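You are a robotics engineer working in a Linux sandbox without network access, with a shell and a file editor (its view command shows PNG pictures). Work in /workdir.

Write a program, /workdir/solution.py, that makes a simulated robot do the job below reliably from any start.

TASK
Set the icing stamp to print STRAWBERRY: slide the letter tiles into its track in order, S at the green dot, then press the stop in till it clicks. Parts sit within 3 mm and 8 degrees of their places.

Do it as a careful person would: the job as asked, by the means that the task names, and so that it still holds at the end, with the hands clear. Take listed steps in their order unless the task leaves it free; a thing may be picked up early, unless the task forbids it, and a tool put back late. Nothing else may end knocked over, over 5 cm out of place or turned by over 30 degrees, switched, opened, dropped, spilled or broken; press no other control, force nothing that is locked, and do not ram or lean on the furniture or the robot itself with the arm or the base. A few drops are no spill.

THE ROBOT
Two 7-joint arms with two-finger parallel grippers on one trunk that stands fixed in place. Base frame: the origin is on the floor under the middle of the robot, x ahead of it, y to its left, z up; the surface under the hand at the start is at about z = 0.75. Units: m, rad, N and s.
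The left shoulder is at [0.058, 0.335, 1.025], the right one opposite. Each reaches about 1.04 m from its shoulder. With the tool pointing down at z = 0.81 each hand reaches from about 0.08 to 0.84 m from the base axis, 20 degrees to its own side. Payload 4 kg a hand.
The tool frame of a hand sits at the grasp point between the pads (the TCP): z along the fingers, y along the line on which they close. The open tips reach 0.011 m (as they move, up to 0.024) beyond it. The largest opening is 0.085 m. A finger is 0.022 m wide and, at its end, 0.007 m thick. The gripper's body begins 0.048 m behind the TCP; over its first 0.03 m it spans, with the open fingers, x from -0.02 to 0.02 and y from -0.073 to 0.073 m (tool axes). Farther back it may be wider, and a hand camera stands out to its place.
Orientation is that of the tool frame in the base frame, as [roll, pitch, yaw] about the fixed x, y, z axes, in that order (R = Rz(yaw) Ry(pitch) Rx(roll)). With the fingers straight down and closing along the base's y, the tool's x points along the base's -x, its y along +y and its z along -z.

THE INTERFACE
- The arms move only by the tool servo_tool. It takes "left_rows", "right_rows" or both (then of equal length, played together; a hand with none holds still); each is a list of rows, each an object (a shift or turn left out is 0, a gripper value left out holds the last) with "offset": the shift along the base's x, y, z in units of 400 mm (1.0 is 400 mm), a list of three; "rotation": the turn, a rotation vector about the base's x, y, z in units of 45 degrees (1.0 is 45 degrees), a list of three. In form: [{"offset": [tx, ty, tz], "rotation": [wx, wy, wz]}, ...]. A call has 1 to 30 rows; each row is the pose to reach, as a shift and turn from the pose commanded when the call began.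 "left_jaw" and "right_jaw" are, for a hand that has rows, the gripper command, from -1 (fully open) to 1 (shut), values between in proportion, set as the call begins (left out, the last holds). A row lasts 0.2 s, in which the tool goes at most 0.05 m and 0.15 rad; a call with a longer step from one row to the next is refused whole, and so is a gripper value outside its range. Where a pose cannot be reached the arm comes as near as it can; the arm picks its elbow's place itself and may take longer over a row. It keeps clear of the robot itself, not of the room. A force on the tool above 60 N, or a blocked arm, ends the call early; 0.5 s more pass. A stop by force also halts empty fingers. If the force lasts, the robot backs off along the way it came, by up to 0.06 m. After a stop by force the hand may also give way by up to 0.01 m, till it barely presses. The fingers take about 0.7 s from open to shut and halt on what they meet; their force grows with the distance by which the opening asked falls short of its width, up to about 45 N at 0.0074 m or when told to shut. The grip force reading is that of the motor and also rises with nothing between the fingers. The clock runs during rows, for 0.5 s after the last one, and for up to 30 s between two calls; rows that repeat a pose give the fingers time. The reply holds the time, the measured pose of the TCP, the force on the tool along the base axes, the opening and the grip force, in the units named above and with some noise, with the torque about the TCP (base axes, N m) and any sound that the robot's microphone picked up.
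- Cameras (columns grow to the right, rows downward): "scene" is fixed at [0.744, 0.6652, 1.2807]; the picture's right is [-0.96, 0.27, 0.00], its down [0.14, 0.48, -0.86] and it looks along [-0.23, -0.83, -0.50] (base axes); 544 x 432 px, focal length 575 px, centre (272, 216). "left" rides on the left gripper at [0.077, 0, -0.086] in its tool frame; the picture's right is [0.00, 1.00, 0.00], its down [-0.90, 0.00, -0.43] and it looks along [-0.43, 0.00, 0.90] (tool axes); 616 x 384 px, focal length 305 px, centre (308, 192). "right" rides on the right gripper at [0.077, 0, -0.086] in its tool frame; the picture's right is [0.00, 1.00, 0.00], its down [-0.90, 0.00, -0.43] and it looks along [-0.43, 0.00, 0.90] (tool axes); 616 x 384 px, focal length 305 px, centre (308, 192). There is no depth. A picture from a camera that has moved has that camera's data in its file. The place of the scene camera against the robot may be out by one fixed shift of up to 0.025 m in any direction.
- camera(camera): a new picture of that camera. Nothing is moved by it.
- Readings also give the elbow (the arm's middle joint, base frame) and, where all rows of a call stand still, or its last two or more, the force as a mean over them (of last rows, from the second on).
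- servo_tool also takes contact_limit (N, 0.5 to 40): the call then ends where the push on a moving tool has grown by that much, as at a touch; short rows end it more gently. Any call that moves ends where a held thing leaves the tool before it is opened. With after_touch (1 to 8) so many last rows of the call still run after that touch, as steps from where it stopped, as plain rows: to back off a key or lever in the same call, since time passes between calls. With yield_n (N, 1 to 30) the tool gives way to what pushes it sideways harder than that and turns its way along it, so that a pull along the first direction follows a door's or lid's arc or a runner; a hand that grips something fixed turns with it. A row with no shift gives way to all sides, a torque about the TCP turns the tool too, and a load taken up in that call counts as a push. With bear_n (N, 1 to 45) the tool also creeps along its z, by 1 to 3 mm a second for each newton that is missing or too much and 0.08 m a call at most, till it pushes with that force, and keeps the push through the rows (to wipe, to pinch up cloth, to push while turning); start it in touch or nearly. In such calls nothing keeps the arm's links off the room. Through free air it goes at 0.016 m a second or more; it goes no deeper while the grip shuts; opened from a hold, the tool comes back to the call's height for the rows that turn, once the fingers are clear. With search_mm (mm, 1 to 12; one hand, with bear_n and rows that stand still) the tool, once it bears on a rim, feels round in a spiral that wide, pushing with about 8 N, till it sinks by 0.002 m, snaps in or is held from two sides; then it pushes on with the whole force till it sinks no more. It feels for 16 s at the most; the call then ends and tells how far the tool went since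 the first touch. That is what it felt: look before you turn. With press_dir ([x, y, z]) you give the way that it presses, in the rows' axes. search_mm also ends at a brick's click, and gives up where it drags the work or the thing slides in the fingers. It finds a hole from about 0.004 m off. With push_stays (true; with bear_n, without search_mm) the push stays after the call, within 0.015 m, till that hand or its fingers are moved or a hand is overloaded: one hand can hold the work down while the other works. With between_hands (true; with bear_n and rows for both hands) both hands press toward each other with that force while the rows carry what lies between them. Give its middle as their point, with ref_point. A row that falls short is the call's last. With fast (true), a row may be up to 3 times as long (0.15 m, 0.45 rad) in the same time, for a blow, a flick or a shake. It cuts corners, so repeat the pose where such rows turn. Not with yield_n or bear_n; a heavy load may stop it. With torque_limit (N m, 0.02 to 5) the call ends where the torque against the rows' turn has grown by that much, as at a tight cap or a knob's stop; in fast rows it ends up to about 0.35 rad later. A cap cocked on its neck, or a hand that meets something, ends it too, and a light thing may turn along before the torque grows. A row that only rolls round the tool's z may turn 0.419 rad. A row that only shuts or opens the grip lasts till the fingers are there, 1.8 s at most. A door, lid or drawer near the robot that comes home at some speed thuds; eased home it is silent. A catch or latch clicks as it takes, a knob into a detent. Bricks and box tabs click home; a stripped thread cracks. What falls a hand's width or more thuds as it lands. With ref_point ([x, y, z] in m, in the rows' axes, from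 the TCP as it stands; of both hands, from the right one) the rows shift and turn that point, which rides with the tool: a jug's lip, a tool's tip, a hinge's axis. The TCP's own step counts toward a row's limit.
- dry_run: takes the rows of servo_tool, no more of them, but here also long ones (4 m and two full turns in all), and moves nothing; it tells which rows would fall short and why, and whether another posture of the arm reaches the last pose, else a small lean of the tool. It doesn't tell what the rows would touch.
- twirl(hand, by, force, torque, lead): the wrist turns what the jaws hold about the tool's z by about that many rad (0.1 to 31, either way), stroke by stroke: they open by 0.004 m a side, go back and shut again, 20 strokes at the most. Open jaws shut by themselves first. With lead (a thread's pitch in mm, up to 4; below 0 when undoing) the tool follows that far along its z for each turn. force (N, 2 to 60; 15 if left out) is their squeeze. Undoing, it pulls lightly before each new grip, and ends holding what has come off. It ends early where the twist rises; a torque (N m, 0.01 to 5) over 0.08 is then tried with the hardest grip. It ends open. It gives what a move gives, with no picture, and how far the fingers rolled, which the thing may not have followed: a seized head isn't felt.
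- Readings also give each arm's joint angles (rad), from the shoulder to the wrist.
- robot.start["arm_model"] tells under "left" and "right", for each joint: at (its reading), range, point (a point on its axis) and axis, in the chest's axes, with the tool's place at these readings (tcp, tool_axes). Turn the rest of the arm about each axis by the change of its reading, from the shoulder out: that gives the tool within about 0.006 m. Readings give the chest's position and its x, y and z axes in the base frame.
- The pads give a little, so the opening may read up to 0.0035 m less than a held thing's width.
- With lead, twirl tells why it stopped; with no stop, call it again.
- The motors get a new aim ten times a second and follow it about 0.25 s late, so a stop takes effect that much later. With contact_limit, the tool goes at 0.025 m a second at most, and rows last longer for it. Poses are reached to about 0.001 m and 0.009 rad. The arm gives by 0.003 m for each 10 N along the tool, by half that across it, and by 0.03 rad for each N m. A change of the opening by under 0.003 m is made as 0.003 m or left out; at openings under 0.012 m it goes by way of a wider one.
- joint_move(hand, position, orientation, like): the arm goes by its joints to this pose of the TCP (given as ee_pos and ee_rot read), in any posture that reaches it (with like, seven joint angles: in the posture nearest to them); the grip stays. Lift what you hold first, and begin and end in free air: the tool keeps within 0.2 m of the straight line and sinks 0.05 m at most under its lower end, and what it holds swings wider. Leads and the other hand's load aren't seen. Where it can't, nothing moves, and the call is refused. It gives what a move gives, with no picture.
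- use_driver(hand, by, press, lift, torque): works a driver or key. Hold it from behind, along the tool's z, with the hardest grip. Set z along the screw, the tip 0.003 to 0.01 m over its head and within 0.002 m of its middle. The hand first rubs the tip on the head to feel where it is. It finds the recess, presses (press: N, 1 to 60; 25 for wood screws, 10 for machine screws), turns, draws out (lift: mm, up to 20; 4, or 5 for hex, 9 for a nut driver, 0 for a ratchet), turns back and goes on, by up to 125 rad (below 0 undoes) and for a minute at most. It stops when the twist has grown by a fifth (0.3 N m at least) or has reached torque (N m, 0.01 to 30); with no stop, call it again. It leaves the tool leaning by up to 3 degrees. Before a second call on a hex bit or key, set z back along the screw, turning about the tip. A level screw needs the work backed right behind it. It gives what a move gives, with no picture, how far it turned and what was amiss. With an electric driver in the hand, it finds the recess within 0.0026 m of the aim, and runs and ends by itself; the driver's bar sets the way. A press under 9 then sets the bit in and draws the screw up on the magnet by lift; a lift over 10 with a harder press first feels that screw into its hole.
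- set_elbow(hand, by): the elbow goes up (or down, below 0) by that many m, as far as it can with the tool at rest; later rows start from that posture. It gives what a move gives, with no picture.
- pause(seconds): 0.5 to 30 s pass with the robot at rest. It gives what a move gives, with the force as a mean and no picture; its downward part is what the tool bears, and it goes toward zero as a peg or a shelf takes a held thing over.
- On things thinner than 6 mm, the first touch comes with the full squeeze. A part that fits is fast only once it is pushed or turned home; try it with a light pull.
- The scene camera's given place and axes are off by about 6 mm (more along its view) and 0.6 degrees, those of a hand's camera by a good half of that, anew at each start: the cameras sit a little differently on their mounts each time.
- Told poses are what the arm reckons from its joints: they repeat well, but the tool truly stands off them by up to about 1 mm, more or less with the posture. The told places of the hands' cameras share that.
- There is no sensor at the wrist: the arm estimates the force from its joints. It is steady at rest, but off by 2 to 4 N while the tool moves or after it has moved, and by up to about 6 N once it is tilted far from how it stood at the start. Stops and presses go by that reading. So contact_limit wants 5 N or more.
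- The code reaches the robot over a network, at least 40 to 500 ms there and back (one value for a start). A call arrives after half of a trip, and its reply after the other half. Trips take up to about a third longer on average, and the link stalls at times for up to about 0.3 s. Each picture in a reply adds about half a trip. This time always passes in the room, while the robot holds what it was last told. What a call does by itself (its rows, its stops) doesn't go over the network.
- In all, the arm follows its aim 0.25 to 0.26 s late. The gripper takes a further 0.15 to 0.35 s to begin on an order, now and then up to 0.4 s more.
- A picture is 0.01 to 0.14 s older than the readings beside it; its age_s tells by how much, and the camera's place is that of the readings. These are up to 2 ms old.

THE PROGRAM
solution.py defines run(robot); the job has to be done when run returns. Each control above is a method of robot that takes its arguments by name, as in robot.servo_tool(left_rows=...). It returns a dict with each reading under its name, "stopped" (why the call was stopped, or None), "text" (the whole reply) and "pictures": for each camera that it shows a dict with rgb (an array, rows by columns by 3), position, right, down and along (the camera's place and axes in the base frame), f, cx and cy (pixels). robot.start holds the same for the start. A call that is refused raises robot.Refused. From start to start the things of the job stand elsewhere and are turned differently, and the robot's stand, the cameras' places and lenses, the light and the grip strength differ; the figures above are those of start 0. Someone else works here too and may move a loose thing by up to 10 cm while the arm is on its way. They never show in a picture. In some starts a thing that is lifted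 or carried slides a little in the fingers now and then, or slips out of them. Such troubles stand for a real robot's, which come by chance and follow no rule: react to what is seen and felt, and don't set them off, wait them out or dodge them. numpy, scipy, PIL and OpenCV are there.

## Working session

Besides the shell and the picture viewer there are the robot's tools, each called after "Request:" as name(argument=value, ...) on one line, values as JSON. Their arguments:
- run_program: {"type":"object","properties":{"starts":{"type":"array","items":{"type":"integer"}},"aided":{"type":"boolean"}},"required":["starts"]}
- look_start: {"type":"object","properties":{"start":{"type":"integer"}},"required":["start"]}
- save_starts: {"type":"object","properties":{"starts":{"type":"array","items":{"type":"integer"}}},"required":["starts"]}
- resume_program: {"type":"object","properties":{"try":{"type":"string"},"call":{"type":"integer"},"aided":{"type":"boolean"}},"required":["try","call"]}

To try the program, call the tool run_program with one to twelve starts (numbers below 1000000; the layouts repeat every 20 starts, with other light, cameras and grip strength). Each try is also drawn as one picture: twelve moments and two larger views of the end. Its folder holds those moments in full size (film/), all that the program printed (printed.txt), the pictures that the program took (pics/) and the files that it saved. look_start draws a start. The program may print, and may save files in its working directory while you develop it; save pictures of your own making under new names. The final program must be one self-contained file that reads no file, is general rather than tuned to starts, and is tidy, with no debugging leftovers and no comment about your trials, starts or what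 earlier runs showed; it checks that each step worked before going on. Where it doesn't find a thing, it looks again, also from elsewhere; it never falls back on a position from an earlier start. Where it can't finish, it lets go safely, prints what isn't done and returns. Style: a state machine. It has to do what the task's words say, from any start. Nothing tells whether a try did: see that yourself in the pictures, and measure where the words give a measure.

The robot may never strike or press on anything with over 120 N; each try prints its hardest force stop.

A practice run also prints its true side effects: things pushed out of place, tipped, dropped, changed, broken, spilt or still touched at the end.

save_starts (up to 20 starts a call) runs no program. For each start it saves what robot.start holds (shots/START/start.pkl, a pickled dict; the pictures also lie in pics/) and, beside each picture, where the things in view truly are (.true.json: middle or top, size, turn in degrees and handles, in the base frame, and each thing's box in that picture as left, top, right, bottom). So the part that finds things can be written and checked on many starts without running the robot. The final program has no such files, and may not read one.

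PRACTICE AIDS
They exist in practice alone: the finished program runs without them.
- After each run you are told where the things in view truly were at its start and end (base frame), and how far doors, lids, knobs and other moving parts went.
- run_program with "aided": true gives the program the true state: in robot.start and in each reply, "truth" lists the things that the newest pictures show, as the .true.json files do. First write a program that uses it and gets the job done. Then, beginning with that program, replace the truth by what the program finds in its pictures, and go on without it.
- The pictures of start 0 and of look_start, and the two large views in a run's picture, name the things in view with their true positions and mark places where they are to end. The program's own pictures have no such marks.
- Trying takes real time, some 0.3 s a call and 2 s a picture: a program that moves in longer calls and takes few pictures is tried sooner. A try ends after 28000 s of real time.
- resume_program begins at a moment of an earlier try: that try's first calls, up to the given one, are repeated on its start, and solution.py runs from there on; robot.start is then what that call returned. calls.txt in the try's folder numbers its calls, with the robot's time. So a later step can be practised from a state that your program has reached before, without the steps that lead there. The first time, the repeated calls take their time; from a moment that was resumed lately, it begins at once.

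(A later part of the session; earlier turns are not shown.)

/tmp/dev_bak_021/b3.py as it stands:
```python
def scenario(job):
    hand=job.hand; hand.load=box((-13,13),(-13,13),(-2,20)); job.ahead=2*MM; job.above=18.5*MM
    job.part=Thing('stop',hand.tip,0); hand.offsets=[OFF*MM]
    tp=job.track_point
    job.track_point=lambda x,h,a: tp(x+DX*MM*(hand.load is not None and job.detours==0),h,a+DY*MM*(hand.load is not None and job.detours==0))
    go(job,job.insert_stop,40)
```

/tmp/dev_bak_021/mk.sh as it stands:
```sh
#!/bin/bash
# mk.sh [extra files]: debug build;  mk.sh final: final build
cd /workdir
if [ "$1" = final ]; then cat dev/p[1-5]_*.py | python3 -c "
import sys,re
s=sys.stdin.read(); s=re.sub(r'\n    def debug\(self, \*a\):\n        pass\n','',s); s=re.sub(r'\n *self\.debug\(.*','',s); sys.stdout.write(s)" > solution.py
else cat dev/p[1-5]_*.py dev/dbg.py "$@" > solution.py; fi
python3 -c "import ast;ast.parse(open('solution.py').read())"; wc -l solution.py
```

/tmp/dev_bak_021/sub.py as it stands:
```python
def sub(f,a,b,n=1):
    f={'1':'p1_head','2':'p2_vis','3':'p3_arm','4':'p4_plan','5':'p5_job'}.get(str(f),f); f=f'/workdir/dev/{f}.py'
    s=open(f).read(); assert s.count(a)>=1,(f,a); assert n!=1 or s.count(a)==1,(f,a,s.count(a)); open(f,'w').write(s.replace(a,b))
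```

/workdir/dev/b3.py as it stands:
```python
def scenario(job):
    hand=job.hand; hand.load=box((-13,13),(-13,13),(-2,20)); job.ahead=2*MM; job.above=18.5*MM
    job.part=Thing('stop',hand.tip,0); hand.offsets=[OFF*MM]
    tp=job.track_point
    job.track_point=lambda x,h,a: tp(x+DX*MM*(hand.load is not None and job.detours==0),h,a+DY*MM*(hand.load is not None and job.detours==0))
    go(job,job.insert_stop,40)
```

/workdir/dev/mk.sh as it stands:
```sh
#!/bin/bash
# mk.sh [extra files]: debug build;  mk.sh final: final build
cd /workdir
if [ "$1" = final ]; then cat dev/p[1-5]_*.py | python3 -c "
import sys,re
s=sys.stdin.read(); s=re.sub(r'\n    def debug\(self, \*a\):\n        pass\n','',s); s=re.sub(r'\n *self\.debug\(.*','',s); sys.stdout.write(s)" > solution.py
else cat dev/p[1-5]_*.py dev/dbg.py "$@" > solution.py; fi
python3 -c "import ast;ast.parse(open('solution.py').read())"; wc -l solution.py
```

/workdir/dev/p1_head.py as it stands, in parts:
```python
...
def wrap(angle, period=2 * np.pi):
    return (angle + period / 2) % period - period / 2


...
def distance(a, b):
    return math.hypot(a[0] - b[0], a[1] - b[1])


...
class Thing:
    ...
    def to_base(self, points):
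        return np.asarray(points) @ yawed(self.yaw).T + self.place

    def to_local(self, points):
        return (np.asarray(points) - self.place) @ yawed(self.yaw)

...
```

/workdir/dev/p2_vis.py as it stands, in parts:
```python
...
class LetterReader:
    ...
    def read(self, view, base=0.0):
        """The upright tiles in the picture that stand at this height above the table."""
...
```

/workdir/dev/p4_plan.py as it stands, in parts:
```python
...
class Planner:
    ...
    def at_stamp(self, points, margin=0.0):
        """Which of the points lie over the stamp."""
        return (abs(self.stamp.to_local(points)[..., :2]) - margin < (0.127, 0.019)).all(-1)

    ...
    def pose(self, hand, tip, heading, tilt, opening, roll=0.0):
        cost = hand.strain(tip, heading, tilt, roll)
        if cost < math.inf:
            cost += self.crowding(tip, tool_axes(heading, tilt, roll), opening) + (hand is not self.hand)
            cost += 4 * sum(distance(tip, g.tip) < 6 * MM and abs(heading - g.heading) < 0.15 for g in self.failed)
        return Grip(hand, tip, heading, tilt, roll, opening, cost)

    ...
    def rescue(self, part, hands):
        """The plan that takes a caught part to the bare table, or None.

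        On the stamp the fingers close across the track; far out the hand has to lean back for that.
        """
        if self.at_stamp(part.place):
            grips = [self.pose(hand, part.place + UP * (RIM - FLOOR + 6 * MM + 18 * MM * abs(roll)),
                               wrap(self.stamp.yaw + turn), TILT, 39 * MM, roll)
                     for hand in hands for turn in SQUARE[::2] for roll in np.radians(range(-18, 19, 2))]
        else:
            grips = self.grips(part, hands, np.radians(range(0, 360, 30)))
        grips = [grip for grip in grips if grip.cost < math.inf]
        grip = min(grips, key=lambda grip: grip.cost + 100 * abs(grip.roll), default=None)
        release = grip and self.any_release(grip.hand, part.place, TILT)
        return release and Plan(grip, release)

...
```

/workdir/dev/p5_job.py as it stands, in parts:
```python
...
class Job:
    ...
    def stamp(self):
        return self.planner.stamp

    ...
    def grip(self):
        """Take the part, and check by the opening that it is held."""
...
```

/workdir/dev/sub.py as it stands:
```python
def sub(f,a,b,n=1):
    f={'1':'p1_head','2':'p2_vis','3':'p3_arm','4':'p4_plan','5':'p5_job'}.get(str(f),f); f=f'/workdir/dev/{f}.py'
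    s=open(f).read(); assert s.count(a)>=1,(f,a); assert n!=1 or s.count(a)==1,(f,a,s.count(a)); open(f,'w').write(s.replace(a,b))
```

View /workdir/pics/z.png

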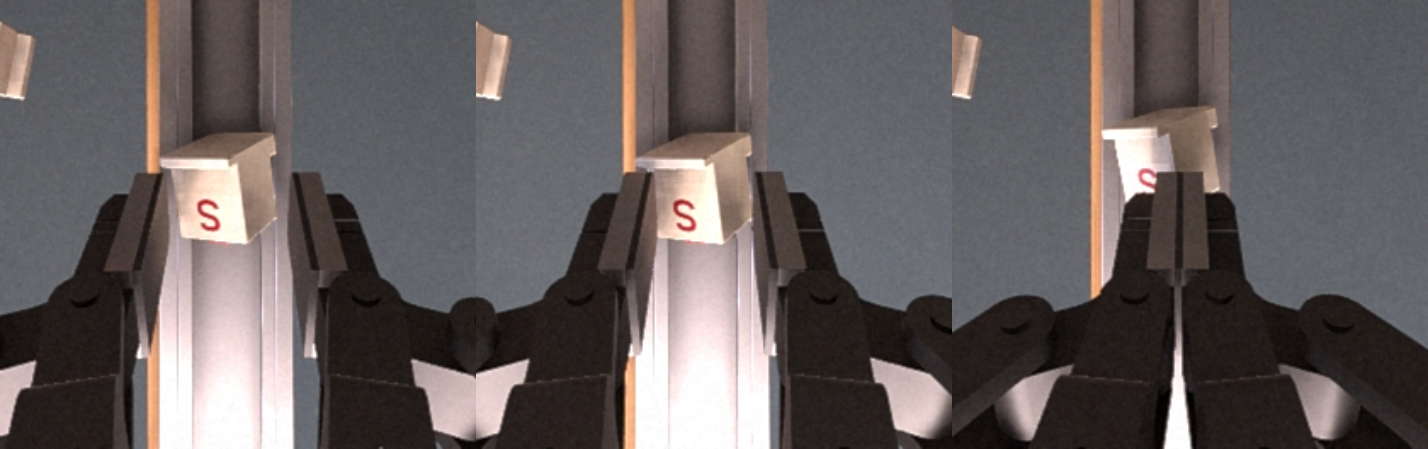

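```bash
cd /workdir; python3 - <<'E'
exec(open('/workdir/dev/sub.py').read())
sub(4,'''        On the stamp the fingers close across the track; far out the hand has to lean back for that.
        """
        if self.at_stamp(part.place):
            grips = [self.pose(hand, part.place + UP * (RIM - FLOOR + 6 * MM + 18 * MM * abs(roll)),
                               wrap(self.stamp.yaw + turn), TILT, 39 * MM, roll)
                     for hand in hands for turn in SQUARE[::2] for roll in np.radians(range(-18, 19, 2))]
''','''        On the stamp the fingers close across the track, for which the hand has to lean back when far out;
        if that has failed, they close along it.
        """
        if self.at_stamp(part.place):
            tip = self.stamp.to_base(self.stamp.to_local(part.place) * (1, 0.4, 1)) + UP * (RIM - FLOOR + 6 * MM)
            failures = sum(distance(tip, grip.tip) < 25 * MM for grip in self.failed)
            grips = [self.pose(hand, tip + UP * 18 * MM * abs(roll), wrap(self.stamp.yaw + turn), TILT, 39 * MM, roll)
                     for hand in hands for turn in SQUARE[failures % 2::2] for roll in np.radians(range(-18, 19, 2))]
''')
E
sed -i 's/job.detours==0/job.spent["detours"]==0/g' dev/b3.py; dev/mk.sh
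```

```text
1581 solution.py
```

Request:
run_program(starts=[41,42,44,45,46,48,49,50,51,52,53,55], aided=true)

```text
start 41: the program ran to its end; ended at 518 s after 329 calls; force stops 0; side effects: none; picture: runs/025_start41/film.png
truly, at the start (base frame, m): icing stamp middle [0.756, -0.079, 0.767], turned -94.0 degrees; letter s tile middle [0.692, -0.087, 0.762], turned -83.0 degrees; letter t tile middle [0.587, -0.049, 0.762], turned -93.0 degrees; letter r tile middle [0.682, -0.169, 0.762], turned -93.0 degrees; letter a tile middle [0.69, 0.024, 0.762], turned -69.0 degrees; letter w tile middle [0.588, -0.115, 0.762], turned -82.0 degrees; letter b tile middle [0.614, 0.021, 0.762], turned 142.0 degrees; letter e tile middle [0.684, -0.131, 0.762], turned -89.0 degrees; letter r tile middle [0.636, -0.109, 0.762], turned -71.0 degrees; letter r tile middle [0.635, -0.069, 0.762], turned -89.0 degrees; letter y tile middle [0.586, -0.176, 0.762], turned 76.0 degrees; end stop middle [0.667, -0.267, 0.76], turned 32.0 degrees; icing spatula middle [0.909, -0.245, 0.764], turned 2.0 degrees; icing scraper middle [0.707, 0.15, 0.756], turned -82.0 degrees
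truly, at the end (base frame, m): icing stamp middle [0.756, -0.08, 0.767], turned -94.0 degrees; letter s tile middle [0.749, -0.177, 0.782], turned -91.0 degrees; letter t tile middle [0.75, -0.157, 0.782], turned -91.0 degrees; letter r tile middle [0.76, -0.018, 0.782], turned -91.0 degrees; letter a tile middle [0.753, -0.118, 0.782], turned -91.0 degrees; letter w tile middle [0.755, -0.098, 0.782], turned -91.0 degrees; letter b tile middle [0.756, -0.078, 0.782], turned -91.0 degrees; letter e tile middle [0.757, -0.058, 0.782], turned -91.0 degrees; letter r tile middle [0.759, -0.038, 0.782], turned -91.0 degrees; letter r tile middle [0.752, -0.137, 0.782], turned -91.0 degrees; letter y tile middle [0.762, 0.002, 0.782], turned -91.0 degrees; end stop middle [0.763, 0.026, 0.781], turned 86.0 degrees
truly, parts that move: front carrier clip turns from 0 (shut) to 168 (open) degrees: 166 at the start, 166 to 166 on the way, 166 at the end
Done: the track reads STRAWBERRY from the green dot, and the stop has clicked.
clock 517.5 pics 58

start 42: the program ran to its end; ended at 608 s after 336 calls; force stops 0; side effects: none; picture: runs/025_start42/film.png
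truly, at the start (base frame, m): icing stamp middle [0.664, 0.121, 0.767], turned -88.0 degrees; letter s tile middle [0.572, 0.118, 0.762], turned 110.0 degrees; letter t tile middle [0.607, 0.236, 0.762], turned -96.0 degrees; letter r tile middle [0.53, 0.058, 0.762], turned -179.0 degrees; letter a tile middle [0.545, 0.219, 0.762], turned -16.0 degrees; letter w tile middle [0.484, 0.014, 0.762], turned 45.0 degrees; letter b tile middle [0.523, 0.314, 0.762], turned -120.0 degrees; letter e tile middle [0.596, 0.026, 0.762], turned -72.0 degrees; letter r tile middle [0.502, 0.118, 0.762], turned 58.0 degrees; letter r tile middle [0.583, 0.177, 0.762], turned -88.0 degrees; letter y tile middle [0.597, -0.078, 0.762], turned -100.0 degrees; end stop middle [0.534, -0.029, 0.76], turned -68.0 degrees; icing scraper middle [0.608, 0.35, 0.756], turned -82.0 degrees; front carrier clip middle [0.811, 0.26, 0.82], turned to 166.0 degrees (shut 0.0, open 168.0); strawberry puree jug middle [0.785, 0.515, 0.8], turned -30.0 degrees; strawberry middle [0.641, 0.607, 0.767], turned 172.0 degrees
truly, at the end (base frame, m): icing stamp middle [0.666, 0.121, 0.767], turned -89.0 degrees; letter s tile middle [0.668, 0.023, 0.782], turned -86.0 degrees; letter t tile middle [0.667, 0.042, 0.782], turned -86.0 degrees; letter r tile middle [0.667, 0.062, 0.782], turned -86.0 degrees; letter a tile middle [0.667, 0.082, 0.782], turned -86.0 degrees; letter w tile middle [0.666, 0.102, 0.782], turned -86.0 degrees; letter b tile middle [0.666, 0.122, 0.782], turned -86.0 degrees; letter e tile middle [0.666, 0.142, 0.782], turned -86.0 degrees; letter r tile middle [0.665, 0.162, 0.782], turned -86.0 degrees; letter r tile middle [0.665, 0.182, 0.782], turned -86.0 degrees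; letter y tile middle [0.664, 0.202, 0.782], turned -86.0 degrees; end stop middle [0.664, 0.226, 0.781], turned 1.0 degrees; icing scraper middle [0.608, 0.35, 0.756], turned -82.0 degrees
truly, parts that move: front carrier clip turns from 0 (shut) to 168 (open) degrees: 166 at the start, 166 to 166 on the way, 166 at the end; turntable platter turns from 0 (shut) to 360 (open) degrees: 0 at the start, 0 to 0 on the way, 0 at the end
Done: the track reads STRAWBERRY from the green dot, and the stop has clicked.
clock 607.5 pics 60

start 44: the program ran to its end; ended at 473 s after 332 calls; force stops 0; side effects: none; picture: runs/025_start44/film.png
truly, at the start (base frame, m): icing stamp middle [0.818, 0.077, 0.767], turned -89.0 degrees; letter s tile middle [0.636, 0.142, 0.762], turned 178.0 degrees; letter t tile middle [0.55, 0.165, 0.762], turned -116.0 degrees; letter r tile middle [0.706, 0.087, 0.762], turned 55.0 degrees; letter a tile middle [0.752, 0.223, 0.762], turned -102.0 degrees; letter w tile middle [0.702, -0.025, 0.762], turned -62.0 degrees; letter b tile middle [0.546, 0.216, 0.762], turned 168.0 degrees; letter e tile middle [0.634, 0.067, 0.762], turned -88.0 degrees; letter r tile middle [0.539, 0.073, 0.762], turned -70.0 degrees; letter r tile middle [0.699, 0.167, 0.762], turned -58.0 degrees; letter y tile middle [0.615, 0.015, 0.762], turned 71.0 degrees; end stop middle [0.575, -0.107, 0.76], turned 39.0 degrees; icing scraper middle [0.657, 0.3, 0.756], turned -82.0 degrees; strawberry middle [0.691, 0.557, 0.767], turned 172.0 degrees; strawberry middle [0.66, 0.602, 0.77], turned -80.0 degrees
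truly, at the end (base frame, m): icing stamp middle [0.819, 0.076, 0.767], turned -89.0 degrees; letter s tile middle [0.82, -0.022, 0.782], turned -87.0 degrees; letter t tile middle [0.82, -0.002, 0.782], turned -87.0 degrees; letter r tile middle [0.819, 0.137, 0.782], turned -87.0 degrees; letter a tile middle [0.82, 0.037, 0.782], turned -87.0 degrees; letter w tile middle [0.819, 0.057, 0.782], turned -87.0 degrees; letter b tile middle [0.819, 0.077, 0.782], turned -87.0 degrees; letter e tile middle [0.819, 0.097, 0.782], turned -87.0 degrees; letter r tile middle [0.819, 0.117, 0.782], turned -87.0 degrees; letter r tile middle [0.82, 0.017, 0.782], turned -87.0 degrees; letter y tile middle [0.818, 0.157, 0.782], turned -87.0 degrees; end stop middle [0.818, 0.182, 0.781], turned 91.0 degrees; strawberry middle [0.66, 0.602, 0.77], turned -80.0 degrees; strawberry middle [0.691, 0.557, 0.767], turned 172.0 degrees; side plate middle [0.7, 0.6, 0.76], turned -90.0 degrees; strawberry middle [0.722, 0.633, 0.77], turned -60.0 degrees
truly, parts that move: front carrier clip turns from 0 (shut) to 168 (open) degrees: 166 at the start, 166 to 166.6 on the way, 166.6 at the end; turntable platter turns from 0 (shut) to 360 (open) degrees: 0 at the start, 0 to 0 on the way, 0 at the end
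Done: the track reads STRAWBERRY from the green dot, and the stop has clicked.
clock 473.0 pics 59

start 45: the program ran to its end; ended at 1266 s after 833 calls; force stops 0; side effects: none; picture: runs/025_start45/film.png
truly, at the start (base frame, m): icing stamp middle [0.765, -0.027, 0.767], turned 77.0 degrees; letter s tile middle [0.665, -0.029, 0.762], turned -76.0 degrees; letter t tile middle [0.539, 0.0, 0.762], turned 136.0 degrees; letter r tile middle [0.58, -0.125, 0.762], turned -99.0 degrees; letter a tile middle [0.617, 0.085, 0.762], turned 146.0 degrees; letter w tile middle [0.595, -0.064, 0.762], turned -68.0 degrees; letter b tile middle [0.57, 0.148, 0.762], turned -11.0 degrees; letter e tile middle [0.662, -0.078, 0.762], turned -111.0 degrees; letter r tile middle [0.545, -0.07, 0.762], turned -92.0 degrees; letter r tile middle [0.67, 0.046, 0.762], turned -88.0 degrees; letter y tile middle [0.53, -0.141, 0.762], turned -16.0 degrees; end stop middle [0.541, -0.231, 0.76], turned 28.0 degrees; icing scraper middle [0.658, 0.2, 0.756], turned -82.0 degrees; strawberry middle [0.691, 0.457, 0.767], turned 172.0 degrees; strawberry middle [0.66, 0.502, 0.77], turned -80.0 degrees; strawberry puree jug middle [0.835, 0.365, 0.8], turned -30.0 degrees
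truly, at the end (base frame, m): icing stamp middle [0.809, 0.057, 0.767], turned 76.0 degrees; letter s tile middle [0.833, 0.153, 0.782], turned 76.0 degrees; letter t tile middle [0.828, 0.134, 0.782], turned 76.0 degrees; letter r tile middle [0.794, -0.001, 0.782], turned 76.0 degrees; letter a tile middle [0.818, 0.095, 0.782], turned 76.0 degrees; letter w tile middle [0.813, 0.076, 0.782], turned 76.0 degrees; letter b tile middle [0.809, 0.057, 0.782], turned 76.0 degrees; letter e tile middle [0.804, 0.037, 0.782], turned 76.0 degrees; letter r tile middle [0.823, 0.114, 0.782], turned 76.0 degrees; letter r tile middle [0.799, 0.018, 0.782], turned 76.0 degrees; letter y tile middle [0.789, -0.021, 0.782], turned 76.0 degrees; end stop middle [0.783, -0.046, 0.784], turned 76.0 degrees; strawberry middle [0.66, 0.502, 0.77], turned -80.0 degrees; ramekin middle [0.65, 0.7, 0.773], turned -90.0 degrees; strawberry middle [0.691, 0.457, 0.767], turned 172.0 degrees; side plate middle [0.7, 0.5, 0.76], turned -90.0 degrees
truly, parts that move: front carrier clip turns from 0 (shut) to 168 (open) degrees: 166 at the start, 166 to 166 on the way, 166 at the end
Setback with the S: the stamp is not where it was
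The stop has sunk in but does not click; it is taken out and turned over.
The stop has not sunk into the track; it is taken out again.
The stop has sunk in but does not click; it is taken out and turned over.
The stop has not sunk into the track; it is taken out again.
The stop has sunk in but does not click; it is taken out and turned over.
The stop has not sunk into the track; it is taken out again.
Not done: the tiles are in the track, but the stop has not clicked.
clock 1266.0 pics 136

start 46: the program ran to its end; ended at 486 s after 288 calls; force stops 0; side effects: none; picture: runs/025_start46/film.png
truly, at the start (base frame, m): icing stamp middle [0.783, -0.023, 0.767], turned -58.0 degrees; letter s tile middle [0.648, -0.023, 0.762], turned -84.0 degrees; letter t tile middle [0.59, 0.046, 0.762], turned -38.0 degrees; letter r tile middle [0.648, -0.151, 0.762], turned -100.0 degrees; letter a tile middle [0.629, 0.097, 0.762], turned -78.0 degrees; letter w tile middle [0.543, -0.077, 0.762], turned -125.0 degrees; letter b tile middle [0.534, 0.052, 0.762], turned -14.0 degrees; letter e tile middle [0.653, -0.091, 0.762], turned -94.0 degrees; letter r tile middle [0.579, -0.027, 0.762], turned -83.0 degrees; letter r tile middle [0.659, 0.035, 0.762], turned -80.0 degrees; letter y tile middle [0.57, -0.144, 0.762], turned -114.0 degrees; end stop middle [0.608, -0.228, 0.76], turned 107.0 degrees; icing scraper middle [0.657, 0.2, 0.756], turned -82.0 degrees; icing spatula middle [0.859, -0.195, 0.764], turned 2.0 degrees; strawberry middle [0.691, 0.457, 0.767], turned 172.0 degrees; strawberry middle [0.66, 0.502, 0.77], turned -80.0 degrees
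truly, at the end (base frame, m): icing stamp middle [0.785, -0.022, 0.767], turned -58.0 degrees; letter s tile middle [0.837, -0.106, 0.782], turned -56.0 degrees; letter t tile middle [0.826, -0.089, 0.782], turned -56.0 degrees; letter r tile middle [0.753, 0.03, 0.782], turned -56.0 degrees; letter a tile middle [0.805, -0.055, 0.782], turned -56.0 degrees; letter w tile middle [0.795, -0.038, 0.782], turned -56.0 degrees; letter b tile middle [0.784, -0.021, 0.782], turned -56.0 degrees; letter e tile middle [0.774, -0.004, 0.782], turned -56.0 degrees; letter r tile middle [0.763, 0.013, 0.782], turned -56.0 degrees; letter r tile middle [0.816, -0.072, 0.782], turned -56.0 degrees; letter y tile middle [0.742, 0.047, 0.782], turned -56.0 degrees; end stop middle [0.729, 0.068, 0.781], turned 122.0 degrees; strawberry middle [0.66, 0.502, 0.77], turned -80.0 degrees; ramekin middle [0.65, 0.7, 0.773], turned -90.0 degrees; strawberry middle [0.691, 0.457, 0.767], turned 172.0 degrees; side plate middle [0.7, 0.5, 0.76], turned -90.0 degrees
truly, parts that move: front carrier clip turns from 0 (shut) to 168 (open) degrees: 166 at the start, 166 to 166 on the way, 166 at the end
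Done: the track reads STRAWBERRY from the green dot, and the stop has clicked.
clock 485.8 pics 54

start 48: the program ran to its end; ended at 636 s after 375 calls; force stops 0; side effects: none; picture: runs/025_start48/film.png
truly, at the start (base frame, m): icing stamp middle [0.749, -0.029, 0.767], turned -93.0 degrees; letter s tile middle [0.69, 0.069, 0.762], turned -92.0 degrees; letter t tile middle [0.552, 0.045, 0.762], turned 153.0 degrees; letter r tile middle [0.681, -0.087, 0.762], turned -54.0 degrees; letter a tile middle [0.566, 0.096, 0.762], turned 176.0 degrees; letter w tile middle [0.577, -0.085, 0.762], turned -92.0 degrees; letter b tile middle [0.536, 0.152, 0.762], turned -10.0 degrees; letter e tile middle [0.636, -0.15, 0.762], turned 165.0 degrees; letter r tile middle [0.533, -0.066, 0.762], turned -86.0 degrees; letter r tile middle [0.63, 0.047, 0.762], turned -91.0 degrees; letter y tile middle [0.669, 0.006, 0.762], turned -108.0 degrees; end stop middle [0.607, -0.216, 0.76], turned -74.0 degrees; icing scraper middle [0.658, 0.2, 0.756], turned -82.0 degrees; icing spatula middle [0.859, -0.195, 0.764], turned 2.0 degrees; strawberry middle [0.691, 0.457, 0.767], turned 172.0 degrees; strawberry middle [0.66, 0.502, 0.77], turned -80.0 degrees
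truly, at the end (base frame, m): icing stamp middle [0.75, -0.03, 0.767], turned -93.0 degrees; letter s tile middle [0.745, -0.128, 0.782], turned -91.0 degrees; letter t tile middle [0.746, -0.108, 0.782], turned -91.0 degrees; letter r tile middle [0.753, 0.031, 0.782], turned -91.0 degrees; letter a tile middle [0.748, -0.068, 0.782], turned -91.0 degrees; letter w tile middle [0.749, -0.048, 0.782], turned -91.0 degrees; letter b tile middle [0.75, -0.028, 0.782], turned -91.0 degrees; letter e tile middle [0.751, -0.009, 0.782], turned -91.0 degrees; letter r tile middle [0.752, 0.011, 0.782], turned -91.0 degrees; letter r tile middle [0.747, -0.088, 0.782], turned -91.0 degrees; letter y tile middle [0.754, 0.051, 0.782], turned -91.0 degrees; end stop middle [0.756, 0.076, 0.781], turned -3.0 degrees; side plate middle [0.7, 0.5, 0.76], turned -90.0 degrees
truly, parts that move: front carrier clip turns from 0 (shut) to 168 (open) degrees: 166 at the start, 166 to 166 on the way, 166 at the end; turntable platter turns from 0 (shut) to 360 (open) degrees: 0 at the start, 0 to 0 on the way, 0 at the end
Setback with the B: it has slipped out of the fingers
Done: the track reads STRAWBERRY from the green dot, and the stop has clicked.
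clock 635.7 pics 73

start 49: the program ran to its end; ended at 526 s after 376 calls; force stops 0; side effects: none; picture: runs/025_start49/film.png
truly, at the start (base frame, m): icing stamp middle [0.732, 0.131, 0.767], turned -104.0 degrees; letter s tile middle [0.641, 0.115, 0.762], turned -83.0 degrees; letter t tile middle [0.532, 0.267, 0.762], turned 153.0 degrees; letter r tile middle [0.598, -0.026, 0.762], turned 133.0 degrees; letter a tile middle [0.592, 0.214, 0.762], turned -90.0 degrees; letter w tile middle [0.535, 0.057, 0.762], turned -87.0 degrees; letter b tile middle [0.639, 0.22, 0.762], turned 158.0 degrees; letter e tile middle [0.57, 0.125, 0.762], turned -88.0 degrees; letter r tile middle [0.611, 0.032, 0.762], turned 87.0 degrees; letter r tile middle [0.599, 0.168, 0.762], turned -71.0 degrees; letter y tile middle [0.648, -0.03, 0.762], turned 90.0 degrees; end stop middle [0.532, -0.056, 0.76], turned -178.0 degrees; icing scraper middle [0.658, 0.35, 0.756], turned -82.0 degrees
truly, at the end (base frame, m): icing stamp middle [0.733, 0.131, 0.767], turned -104.0 degrees; letter s tile middle [0.71, 0.035, 0.782], turned -101.0 degrees; letter t tile middle [0.714, 0.054, 0.782], turned -101.0 degrees; letter r tile middle [0.748, 0.19, 0.782], turned -101.0 degrees; letter a tile middle [0.724, 0.093, 0.782], turned -101.0 degrees; letter w tile middle [0.729, 0.112, 0.782], turned -101.0 degrees; letter b tile middle [0.734, 0.132, 0.782], turned -101.0 degrees; letter e tile middle [0.738, 0.151, 0.782], turned -101.0 degrees; letter r tile middle [0.719, 0.074, 0.782], turned -101.0 degrees; letter r tile middle [0.743, 0.17, 0.782], turned -101.0 degrees; letter y tile middle [0.752, 0.209, 0.782], turned -101.0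 degrees; end stop middle [0.759, 0.233, 0.781], turned 166.0 degrees; icing scraper middle [0.658, 0.35, 0.756], turned -82.0 degrees
truly, parts that move: front carrier clip turns from 0 (shut) to 168 (open) degrees: 166 at the start, 166 to 166 on the way, 166 at the end; turntable platter turns from 0 (shut) to 360 (open) degrees: 0 at the start, 0 to 0 on the way, 0 at the end
Setback with the Y: the fingers did not close on it
Done: the track reads STRAWBERRY from the green dot, and the stop has clicked.
clock 525.7 pics 72

start 50: the program ran to its end; ended at 544 s after 325 calls; force stops 0; side effects: none; picture: runs/025_start50/film.png
truly, at the start (base frame, m): icing stamp middle [0.734, -0.029, 0.767], turned -106.0 degrees; letter s tile middle [0.546, -0.03, 0.762], turned -56.0 degrees; letter t tile middle [0.61, 0.05, 0.762], turned -153.0 degrees; letter r tile middle [0.575, -0.152, 0.762], turned -113.0 degrees; letter a tile middle [0.618, 0.095, 0.762], turned -105.0 degrees; letter w tile middle [0.483, -0.052, 0.762], turned -16.0 degrees; letter b tile middle [0.514, 0.157, 0.762], turned 30.0 degrees; letter e tile middle [0.642, -0.113, 0.762], turned -57.0 degrees; letter r tile middle [0.535, -0.076, 0.762], turned -63.0 degrees; letter r tile middle [0.633, -0.008, 0.762], turned 115.0 degrees; letter y tile middle [0.492, -0.123, 0.762], turned -113.0 degrees; end stop middle [0.488, -0.178, 0.76], turned -61.0 degrees; icing scraper middle [0.607, 0.2, 0.756], turned -82.0 degrees; strawberry middle [0.641, 0.457, 0.767], turned 172.0 degrees; strawberry middle [0.61, 0.502, 0.77], turned -80.0 degrees; strawberry puree jug middle [0.785, 0.365, 0.8], turned -30.0 degrees
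truly, at the end (base frame, m): icing stamp middle [0.736, -0.029, 0.767], turned -106.0 degrees; letter s tile middle [0.708, -0.123, 0.782], turned -104.0 degrees; letter t tile middle [0.713, -0.104, 0.782], turned -104.0 degrees; letter r tile middle [0.747, 0.011, 0.782], turned -104.0 degrees; letter a tile middle [0.725, -0.066, 0.782], turned -104.0 degrees; letter w tile middle [0.73, -0.047, 0.782], turned -104.0 degrees; letter b tile middle [0.736, -0.027, 0.782], turned -104.0 degrees; letter e tile middle [0.742, -0.008, 0.782], turned -104.0 degrees; letter r tile middle [0.753, 0.03, 0.782], turned -104.0 degrees; letter r tile middle [0.719, -0.085, 0.782], turned -104.0 degrees; letter y tile middle [0.758, 0.049, 0.782], turned -104.0 degrees; end stop middle [0.765, 0.073, 0.781], turned -16.0 degrees; strawberry middle [0.641, 0.457, 0.767], turned 172.0 degrees; side plate middle [0.65, 0.5, 0.76], turned -90.0 degrees; strawberry puree jug middle [0.785, 0.365, 0.8], turned -30.0 degrees
truly, parts that move: front carrier clip turns from 0 (shut) to 168 (open) degrees: 166 at the start, 166 to 166 on the way, 166 at the end
Done: the track reads STRAWBERRY from the green dot, and the stop has clicked.
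clock 544.0 pics 59

start 51: the program ran to its end; ended at 616 s after 348 calls; force stops 0; side effects: none; picture: runs/025_start51/film.png
truly, at the start (base frame, m): icing stamp middle [0.809, 0.089, 0.767], turned -95.0 degrees; letter s tile middle [0.678, 0.072, 0.762], turned -86.0 degrees; letter t tile middle [0.637, 0.129, 0.762], turned -64.0 degrees; letter r tile middle [0.693, -0.077, 0.762], turned 162.0 degrees; letter a tile middle [0.594, 0.084, 0.762], turned -96.0 degrees; letter w tile middle [0.612, 0.041, 0.762], turned -96.0 degrees; letter b tile middle [0.618, 0.175, 0.762], turned -122.0 degrees; letter e tile middle [0.681, 0.023, 0.762], turned -102.0 degrees; letter r tile middle [0.735, 0.148, 0.762], turned -97.0 degrees; letter r tile middle [0.733, 0.194, 0.762], turned -95.0 degrees; letter y tile middle [0.736, 0.071, 0.762], turned -127.0 degrees; end stop middle [0.593, -0.039, 0.76], turned 32.0 degrees; icing scraper middle [0.708, 0.3, 0.756], turned -82.0 degrees; strawberry middle [0.741, 0.557, 0.767], turned 172.0 degrees; strawberry middle [0.71, 0.602, 0.77], turned -80.0 degrees
truly, at the end (base frame, m): icing stamp middle [0.809, 0.089, 0.767], turned -95.0 degrees; letter s tile middle [0.8, -0.009, 0.782], turned -93.0 degrees; letter t tile middle [0.802, 0.011, 0.782], turned -93.0 degrees; letter r tile middle [0.814, 0.15, 0.782], turned -92.0 degrees; letter a tile middle [0.805, 0.051, 0.782], turned -92.0 degrees; letter w tile middle [0.807, 0.071, 0.782], turned -92.0 degrees; letter b tile middle [0.809, 0.09, 0.782], turned -92.0 degrees; letter e tile middle [0.811, 0.11, 0.782], turned -92.0 degrees; letter r tile middle [0.804, 0.031, 0.782], turned -92.0 degrees; letter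 r tile middle [0.813, 0.13, 0.782], turned -92.0 degrees; letter y tile middle [0.816, 0.17, 0.782], turned -92.0 degrees; end stop middle [0.818, 0.194, 0.781], turned -95.0 degrees; strawberry middle [0.71, 0.602, 0.77], turned -80.0 degrees; strawberry middle [0.741, 0.557, 0.767], turned 172.0 degrees; side plate middle [0.75, 0.6, 0.76], turned -90.0 degrees; strawberry middle [0.772, 0.633, 0.77], turned -60.0 degrees
truly, parts that move: front carrier clip turns from 0 (shut) to 168 (open) degrees: 166 at the start, 166 to 166 on the way, 166 at the end
Setback with the stop: it has slipped out of the fingers
Done: the track reads STRAWBERRY from the green dot, and the stop has clicked.
clock 615.4 pics 67

start 52: the program ran to its end; ended at 718 s after 462 calls; force stops 0; side effects: none; picture: runs/025_start52/film.png
truly, at the start (base frame, m): icing stamp middle [0.687, -0.013, 0.767], turned -89.0 degrees; letter s tile middle [0.634, -0.025, 0.762], turned -90.0 degrees; letter t tile middle [0.59, 0.023, 0.762], turned -40.0 degrees; letter r tile middle [0.611, -0.172, 0.762], turned 130.0 degrees; letter a tile middle [0.748, -0.058, 0.762], turned -102.0 degrees; letter w tile middle [0.553, -0.084, 0.762], turned 162.0 degrees; letter b tile middle [0.541, 0.051, 0.762], turned 26.0 degrees; letter e tile middle [0.616, -0.084, 0.762], turned -66.0 degrees; letter r tile middle [0.535, -0.03, 0.762], turned 94.0 degrees; letter r tile middle [0.741, 0.003, 0.762], turned -98.0 degrees; letter y tile middle [0.534, -0.195, 0.762], turned -19.0 degrees; end stop middle [0.559, -0.135, 0.76], turned 99.0 degrees; icing scraper middle [0.658, 0.2, 0.756], turned -82.0 degrees; strawberry middle [0.691, 0.457, 0.767], turned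 172.0 degrees; strawberry middle [0.66, 0.502, 0.77], turned -80.0 degrees; front carrier clip middle [0.861, 0.11, 0.82], turned to 166.0 degrees (shut 0.0, open 168.0)
truly, at the end (base frame, m): icing stamp middle [0.687, -0.013, 0.767], turned -89.0 degrees; letter s tile middle [0.688, -0.112, 0.782], turned -87.0 degrees; letter t tile middle [0.688, -0.092, 0.782], turned -86.0 degrees; letter r tile middle [0.686, 0.028, 0.782], turned -86.0 degrees; letter a tile middle [0.687, -0.052, 0.782], turned -86.0 degrees; letter w tile middle [0.687, -0.032, 0.782], turned -86.0 degrees; letter b tile middle [0.687, -0.012, 0.782], turned -86.0 degrees; letter e tile middle [0.687, 0.008, 0.782], turned -86.0 degrees; letter r tile middle [0.687, -0.072, 0.782], turned -86.0 degrees; letter r tile middle [0.686, 0.048, 0.782], turned -86.0 degrees; letter y tile middle [0.686, 0.068, 0.782], turned -86.0 degrees; end stop middle [0.685, 0.092, 0.781], turned 91.0 degrees
truly, parts that move: front carrier clip turns from 0 (shut) to 168 (open) degrees: 166 at the start, 166 to 166 on the way, 166 at the end
Setback with the E: it has slipped out of the fingers
Setback with the Y: it has slipped out of the fingers
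Done: the track reads STRAWBERRY from the green dot, and the stop has clicked.
clock 718.3 pics 98

start 53: the program ran to its end; ended at 559 s after 358 calls; force stops 0; side effects: none; picture: runs/025_start53/film.png
truly, at the start (base frame, m): icing stamp middle [0.787, 0.133, 0.767], turned -87.0 degrees; letter s tile middle [0.718, 0.026, 0.762], turned -71.0 degrees; letter t tile middle [0.582, 0.102, 0.762], turned -80.0 degrees; letter r tile middle [0.637, 0.135, 0.762], turned -87.0 degrees; letter a tile middle [0.688, 0.22, 0.762], turned -97.0 degrees; letter w tile middle [0.597, 0.052, 0.762], turned -69.0 degrees; letter b tile middle [0.587, 0.282, 0.762], turned 54.0 degrees; letter e tile middle [0.671, 0.027, 0.762], turned 86.0 degrees; letter r tile middle [0.581, 0.148, 0.762], turned -132.0 degrees; letter r tile middle [0.704, 0.171, 0.762], turned -89.0 degrees; letter y tile middle [0.644, -0.036, 0.762], turned 71.0 degrees; end stop middle [0.671, -0.091, 0.76], turned -164.0 degrees; icing scraper middle [0.708, 0.35, 0.756], turned -82.0 degrees
truly, at the end (base frame, m): icing stamp middle [0.786, 0.133, 0.767], turned -87.0 degrees; letter s tile middle [0.792, 0.035, 0.782], turned -83.0 degrees; letter t tile middle [0.791, 0.054, 0.782], turned -83.0 degrees; letter r tile middle [0.783, 0.194, 0.782], turned -83.0 degrees; letter a tile middle [0.789, 0.094, 0.782], turned -83.0 degrees; letter w tile middle [0.788, 0.114, 0.782], turned -83.0 degrees; letter b tile middle [0.786, 0.134, 0.782], turned -83.0 degrees; letter e tile middle [0.785, 0.154, 0.782], turned -83.0 degrees; letter r tile middle [0.784, 0.174, 0.782], turned -83.0 degrees; letter r tile middle [0.79, 0.074, 0.782], turned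 -83.0 degrees; letter y tile middle [0.781, 0.214, 0.782], turned -83.0 degrees; end stop middle [0.78, 0.238, 0.781], turned -87.0 degrees; strawberry middle [0.741, 0.607, 0.767], turned 172.0 degrees; side plate middle [0.75, 0.65, 0.76], turned -90.0 degrees; icing scraper middle [0.708, 0.35, 0.756], turned -82.0 degrees
truly, parts that move: front carrier clip turns from 0 (shut) to 168 (open) degrees: 166 at the start, 166 to 166 on the way, 166 at the end
Setback with the T: the fingers did not close on it
Done: the track reads STRAWBERRY from the green dot, and the stop has clicked.
clock 558.9 pics 67

start 55: the program ran to its end; ended at 636 s after 362 calls; force stops 0; side effects: none; picture: runs/025_start55/film.png
truly, at the start (base frame, m): icing stamp middle [0.721, -0.066, 0.767], turned -88.0 degrees; letter s tile middle [0.653, -0.046, 0.762], turned -78.0 degrees; letter t tile middle [0.532, -0.072, 0.762], turned -100.0 degrees; letter r tile middle [0.621, -0.233, 0.762], turned 143.0 degrees; letter a tile middle [0.594, 0.048, 0.762], turned -89.0 degrees; letter w tile middle [0.579, -0.119, 0.762], turned -76.0 degrees; letter b tile middle [0.545, 0.042, 0.762], turned 18.0 degrees; letter e tile middle [0.778, -0.104, 0.762], turned 35.0 degrees; letter r tile middle [0.578, -0.068, 0.762], turned -81.0 degrees; letter r tile middle [0.635, 0.005, 0.762], turned -5.0 degrees; letter y tile middle [0.651, -0.143, 0.762], turned 10.0 degrees; end stop middle [0.535, -0.275, 0.76], turned 110.0 degrees; icing scraper middle [0.658, 0.15, 0.756], turned -82.0 degrees; icing spatula middle [0.859, -0.245, 0.764], turned 2.0 degrees; front carrier clip middle [0.861, 0.06, 0.82], turned to 166.0 degrees (shut 0.0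, open 168.0); strawberry middle [0.691, 0.407, 0.767], turned 172.0 degrees
truly, at the end (base frame, m): icing stamp middle [0.72, -0.067, 0.767], turned -88.0 degrees; letter s tile middle [0.724, -0.165, 0.782], turned -85.0 degrees; letter t tile middle [0.724, -0.145, 0.782], turned -85.0 degrees; letter r tile middle [0.718, -0.006, 0.782], turned -85.0 degrees; letter a tile middle [0.722, -0.105, 0.782], turned -85.0 degrees; letter w tile middle [0.721, -0.086, 0.782], turned -85.0 degrees; letter b tile middle [0.72, -0.066, 0.782], turned -85.0 degrees; letter e tile middle [0.72, -0.046, 0.782], turned -85.0 degrees; letter r tile middle [0.723, -0.125, 0.782], turned -85.0 degrees; letter r tile middle [0.719, -0.026, 0.782], turned -85.0 degrees; letter y tile middle [0.717, 0.014, 0.782], turned -85.0 degrees; end stop middle [0.716, 0.039, 0.781], turned -178.0 degrees
truly, parts that move: front carrier clip turns from 0 (shut) to 168 (open) degrees: 166 at the start, 166 to 166 on the way, 166 at the end; turntable platter turns from 0 (shut) to 360 (open) degrees: 0 at the start, 0 to 0 on the way, 0 at the end
Done: the track reads STRAWBERRY from the green dot, and the stop has clicked.
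clock 636.1 pics 64
```

```bash
cd /workdir; grep -v " pic \|parked\|choose\|inspect" runs/025_start45/trace.txt | awk '/grip Y/{f=1} f' | cut -c1-190 | head -75; for s in 41 42 44 46 48 49 50 51 52 53 55; do echo -n "$s: "; grep "heights\| press [0-9]" runs/025_start$s/trace.txt | awk '{$1=""; printf "%s |", $0}' | sed 's/None//g; s/  */ /g' | cut -c1-330; echo; done
```

```text
 532.6 grip Y upright [ 531.1  -140.78] yaw 344 right h -1.84 t 0.45 cost 1.5/1.5
 538.8   width 20.1 [ 530.34 -142.8   768.11]
 538.8 insert_tile 
 546.1   held 0.96 0.6 1.62 0.92 -1.45
 549.5   lowered [-107.84   -0.81   38.72] [-1.1, 0.1, 0.6]
 553.3   slid [-96.6   -2.24  39.12] [-1.3, -0.1, 2.0]
 554.1 check_row 
 556.3   row [('E', ([-26.7,  -0.8]), 0), ('R', ([-47.,  -1.]), 0), ('R', ([-67.1,  -0.7]), 0), ('Y', ([-97.6,  -0.4]), 1)]
 563.2   pushed [-96.99  -8.67  38.56] [-1.1, -1.2, 1.5]
 566.8   row [('E', ([-20.6,  -0.8]), 0), ('R', ([-40.6,  -0.9]), 0), ('R', ([-60.3,  -0.8]), 0), ('Y', ([-80. ,  -0.9]), 0)]
 570.6 grip stop upright [ 540.52 -230.49] yaw 28 right h -1.08 t 0.45 cost 0.6/0.6
 577.1   width 26.0 [ 541.87 -232.33  769.  ]
 577.1 insert_stop 
 583.4   held 1.49
 588.4   lowered [-106.2    -0.84   49.41] [ 0.15  0.32 -0.59] [-0.8, -0.5, 1.7]
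 588.4   settled [-106.2    -0.84   49.41] [ 0.15  0.32 -0.59] [-0.8, -0.5, 1.7]
 590.0 check_stop 
 602.7   heights [40.78 40.67]
 602.7 press 
 610.9   press 12 [-107.16   -9.69   45.21] [-4.0, -2.0, 11.8] False None
 613.7   press 22 [-106.83  -10.97   44.96] [-7.0, -3.1, 21.1] False None
 616.5   press 32 [-106.33  -12.35   44.84] [-11.5, -5.3, 32.6] False None
 619.4   press 40 [-105.55  -13.21   44.9 ] [-14.3, -7.4, 39.8] False None
 622.6   press 45 [-104.    -14.71   45.66] [-2.4, -0.2, 4.7] False stopped in row 11 (right hand): the arm was blocked; the commanded pose is now the measured one
 622.6 grip stop upside down [777.87 -50.88] yaw 76 right h 1.33 t 0.45 cost 1.7/0.0 -> [ 0.73 -0.1 ] h 0.35 c 2.8
 631.1   width 26.0 [778.19 -51.   784.58]
 631.1 put_down 
 639.8   down [725.32 -99.73 764.86] [ 725.   -100.    764.62] [0.0, 0.5, 1.9] 26.0
 644.7 grip stop upside down [729.58 -97.32] yaw 20 right h 0.35 t 0.45 cost 0.0/3.5 -> [ 0.73 -0.1 ] h 0.00 c 0.1
 651.0   width 26.0 [729.81 -97.74 761.48]
 651.0 put_down 
 657.8   down [725.13 -99.39 763.19] [ 725. -100.  763.] [-0.4, -0.4, 0.7] 26.0
 663.3 grip stop upside down [725.32 -98.44] yaw 1 right h -1.56 t -0.44 cost 1.1/1.2 -> [ 0.73 -0.1 ] h -0.35 c 0.4
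 670.7   width 26.0 [ 725.38 -101.74  758.87]
 670.7 put_down 
 680.1   down [724.96 -99.62 768.78] [ 725.   -100.    767.96] [-0.8, 1.6, 0.8] 26.0
 682.9 search 
 694.8   examined stop on its side [720.28 -97.58 750.  ] 154.94 0.96
 696.7 grip stop on its side [720.62 -98.46] yaw -26 right h 1.12 t 0.45 cost 0.3/3.6 -> [ 0.7 -0.1] h 0.07 c 0.0
 706.0   width 20.7 [720.96 -99.06 761.88]
 706.0 put_down 
 715.6   down [ 701.27 -100.33  764.38] [ 700. -100.  763.] [-0.6, 2.2, 1.0] 20.7
 721.2 grip stop on its side [701.39 -99.49] yaw -85 right h -1.49 t -0.44 cost 0.8/1.0 -> [ 0.7 -0.1] h -0.35 c 0.6
 730.1   width 26.0 [ 701.45 -102.33  759.14]
 730.1 put_down 
 739.4   down [699.75 -99.71 765.8 ] [ 700.   -100.    765.15] [-0.7, 0.5, -0.6] 26.0
 742.6 search 
 746.8 grip stop upright [692.83 -98.51] yaw -5 right h -0.09 t 0.45 cost 0.1/0.1
 752.8   width 26.0 [694.98 -98.42 768.34]
 752.8 insert_stop 
 757.3   held 0.8
 761.0   lowered [-106.9    -1.44   49.45] [ 0.02 -0.37  0.11] [-1.2, 0.9, 2.1]
 761.0   settled [-106.9    -1.44   49.45] [ 0.02 -0.37  0.11] [-1.2, 0.9, 2.1]
 762.6 check_stop 
 775.0   heights [45.57 44.78]
 775.0 grip stop caught [779.25 -48.4 ] yaw 76 right h 1.33 t 0.45 cost 1.8/0.0 -> [0.73 0.  ] h 0.35 c 2.8
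 783.2   width 26.0 [779.72 -48.87 785.04]
 783.2 put_down 
 792.7   down [725.31  -0.59 765.46] [725.    0.  765.1] [-0.5, 0.1, 1.3] 26.0
 795.9 search 
 799.1 grip stop upright [729.57   1.24] yaw 20 right h 0.35 t 0.45 cost 0.0/0.0
 805.1   width 26.0 [731.87   1.46 768.18]
 805.1 insert_stop 
 810.8   held 0.22
 816.6   lowered [-107.42   -2.74   49.34] [ 0.5  -1.02  0.16] [-1.4, 1.3, 1.3]
 817.6   settled [-106.41   -1.83   49.46] [-0.16  0.17  0.28] [-1.4, 1.1, 0.8]
 819.5 check_stop 
 832.8   heights [39.34 39.34]
 832.8 press 
 841.7   press 12 [-106.59   -9.12   43.97] [-3.2, -0.6, 11.6] False None
 844.5   press 22 [-106.31   -9.52   43.91] [-8.1, -2.7, 21.5] False None
 847.3   press 32 [-105.72  -10.28   43.9 ] [-12.0, -4.6, 31.8] False None
 850.1   press 40 [-104.93  -11.28   43.98] [-14.6, -5.7, 39.8] False None
 853.4   press 45 [-103.45  -12.63   44.5 ] [-3.0, -1.0, 2.5] False stopped in row 11 (right hand): the arm was blocked; the commanded pose is now the measured one
 853.4 grip stop upside down [780.61 -48.61] yaw 77 right h 1.34 t 0.45 cost 1.8/0.0 -> [ 0.73 -0.02] h 0.35 c 2.7
41:  heights [42.56 42.33] | press 12 [-106.99 9.93 47.14] [-3.3, 2.6, 12.2] False | press 22 [-106.88 10.26 45.91] [-8.1, 4.7, 22.3] True |

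42:  heights [43.26 43.14] | press 12 [-106.64 9.63 47.53] [-1.4, 0.8, 12.5] False | press 22 [-106.71 10.93 47.18] [-4.8, 2.9, 22.7] False | press 32 [-106.88 11.12 46.53] [-7.7, 3.8, 31.9] True |

44:  heights [42.46 42.26] | press 12 [-107.63 10.65 46.88] [-4.3, 1.9, 12.4] False | press 22 [-107.46 12. 46.76] [-8.1, 2.5, 22.8] False | press 32 [-107.12 13.04 46.63] [-11.7, 3.1, 32.1] False | press 40 [-107.44 14.19 45.71] [-14.3, 3.4, 39.2] True |

46:  heights [42.24 42.19] | press 12 [-107.7 11.45 46.91] [-2.9, -0.5, 11.5] False | press 22 [-107.54 12.12 46.78] [-5.9, -2.6, 21.8] False | press 32 [-107.58 13.35 46.76] [-10.4, -4.5, 32.1] False | press 40 [-107.47 15.38 46.23] [-2.4, 0.6, 1.7] True stopped in row 11 (right hand): the arm was blocked; the commanded pose is now

48:  heights [42.46 42.66] | press 12 [-106.17 9.5 46.97] [-3.2, 3.0, 12.4] False | press 22 [-106.13 10.46 46.81] [-8.5, 5.0, 22.9] False | press 32 [-105.97 11.32 45.64] [-11.7, 4.6, 31.3] True |

49:  heights [42.76 42.71] | press 12 [-106.61 10.9 47.1 ] [-0.7, -0.8, 12.5] False | press 22 [-106.56 11.41 46.95] [-5.5, -0.1, 22.3] False | press 32 [-106.55 12.31 47.04] [-8.9, 1.1, 32.4] False | press 40 [-106.59 13.36 46. ] [-9.2, 1.9, 38.8] True |

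50:  heights [43.06 43.36] | press 12 [-107.26 9.97 47.75] [-5.7, 1.5, 11.3] False | press 22 [-107.3 11.98 47.65] [-8.4, 1.7, 22.0] False | press 32 [-107.12 12.88 47.61] [-12.1, 3.2, 31.7] False | press 40 [-107.35 13.97 46.58] [-14.2, 3.4, 39.4] True |

51:  heights [42.41 42.56] | press 12 [-107.13 10.23 47.05] [-6.6, 1.9, 12.0] False | press 22 [-107.09 11.08 46.83] [-10.9, 3.0, 21.6] False | press 32 [-107.14 11.82 46. ] [-14.7, 4.2, 32.3] True |

52:  heights [42.14 42.19] | press 12 [-107.06 9.72 46.77] [-3.1, 0.3, 13.0] False | press 22 [-107.37 9.99 46.01] [-6.6, 2.8, 22.4] True |

53:  heights [42.59 42.49] | press 12 [-106.07 9.88 47.17] [-4.2, 1.2, 11.1] False | press 22 [-105.96 10.28 45.93] [-8.7, 1.8, 21.6] True |

55:  heights [42.76 42.47] | press 12 [-107.27 10.01 47.25] [-2.2, 1.7, 12.1] False | press 22 [-107.45 10.38 46.18] [-7.3, 3.9, 22.0] True |
```

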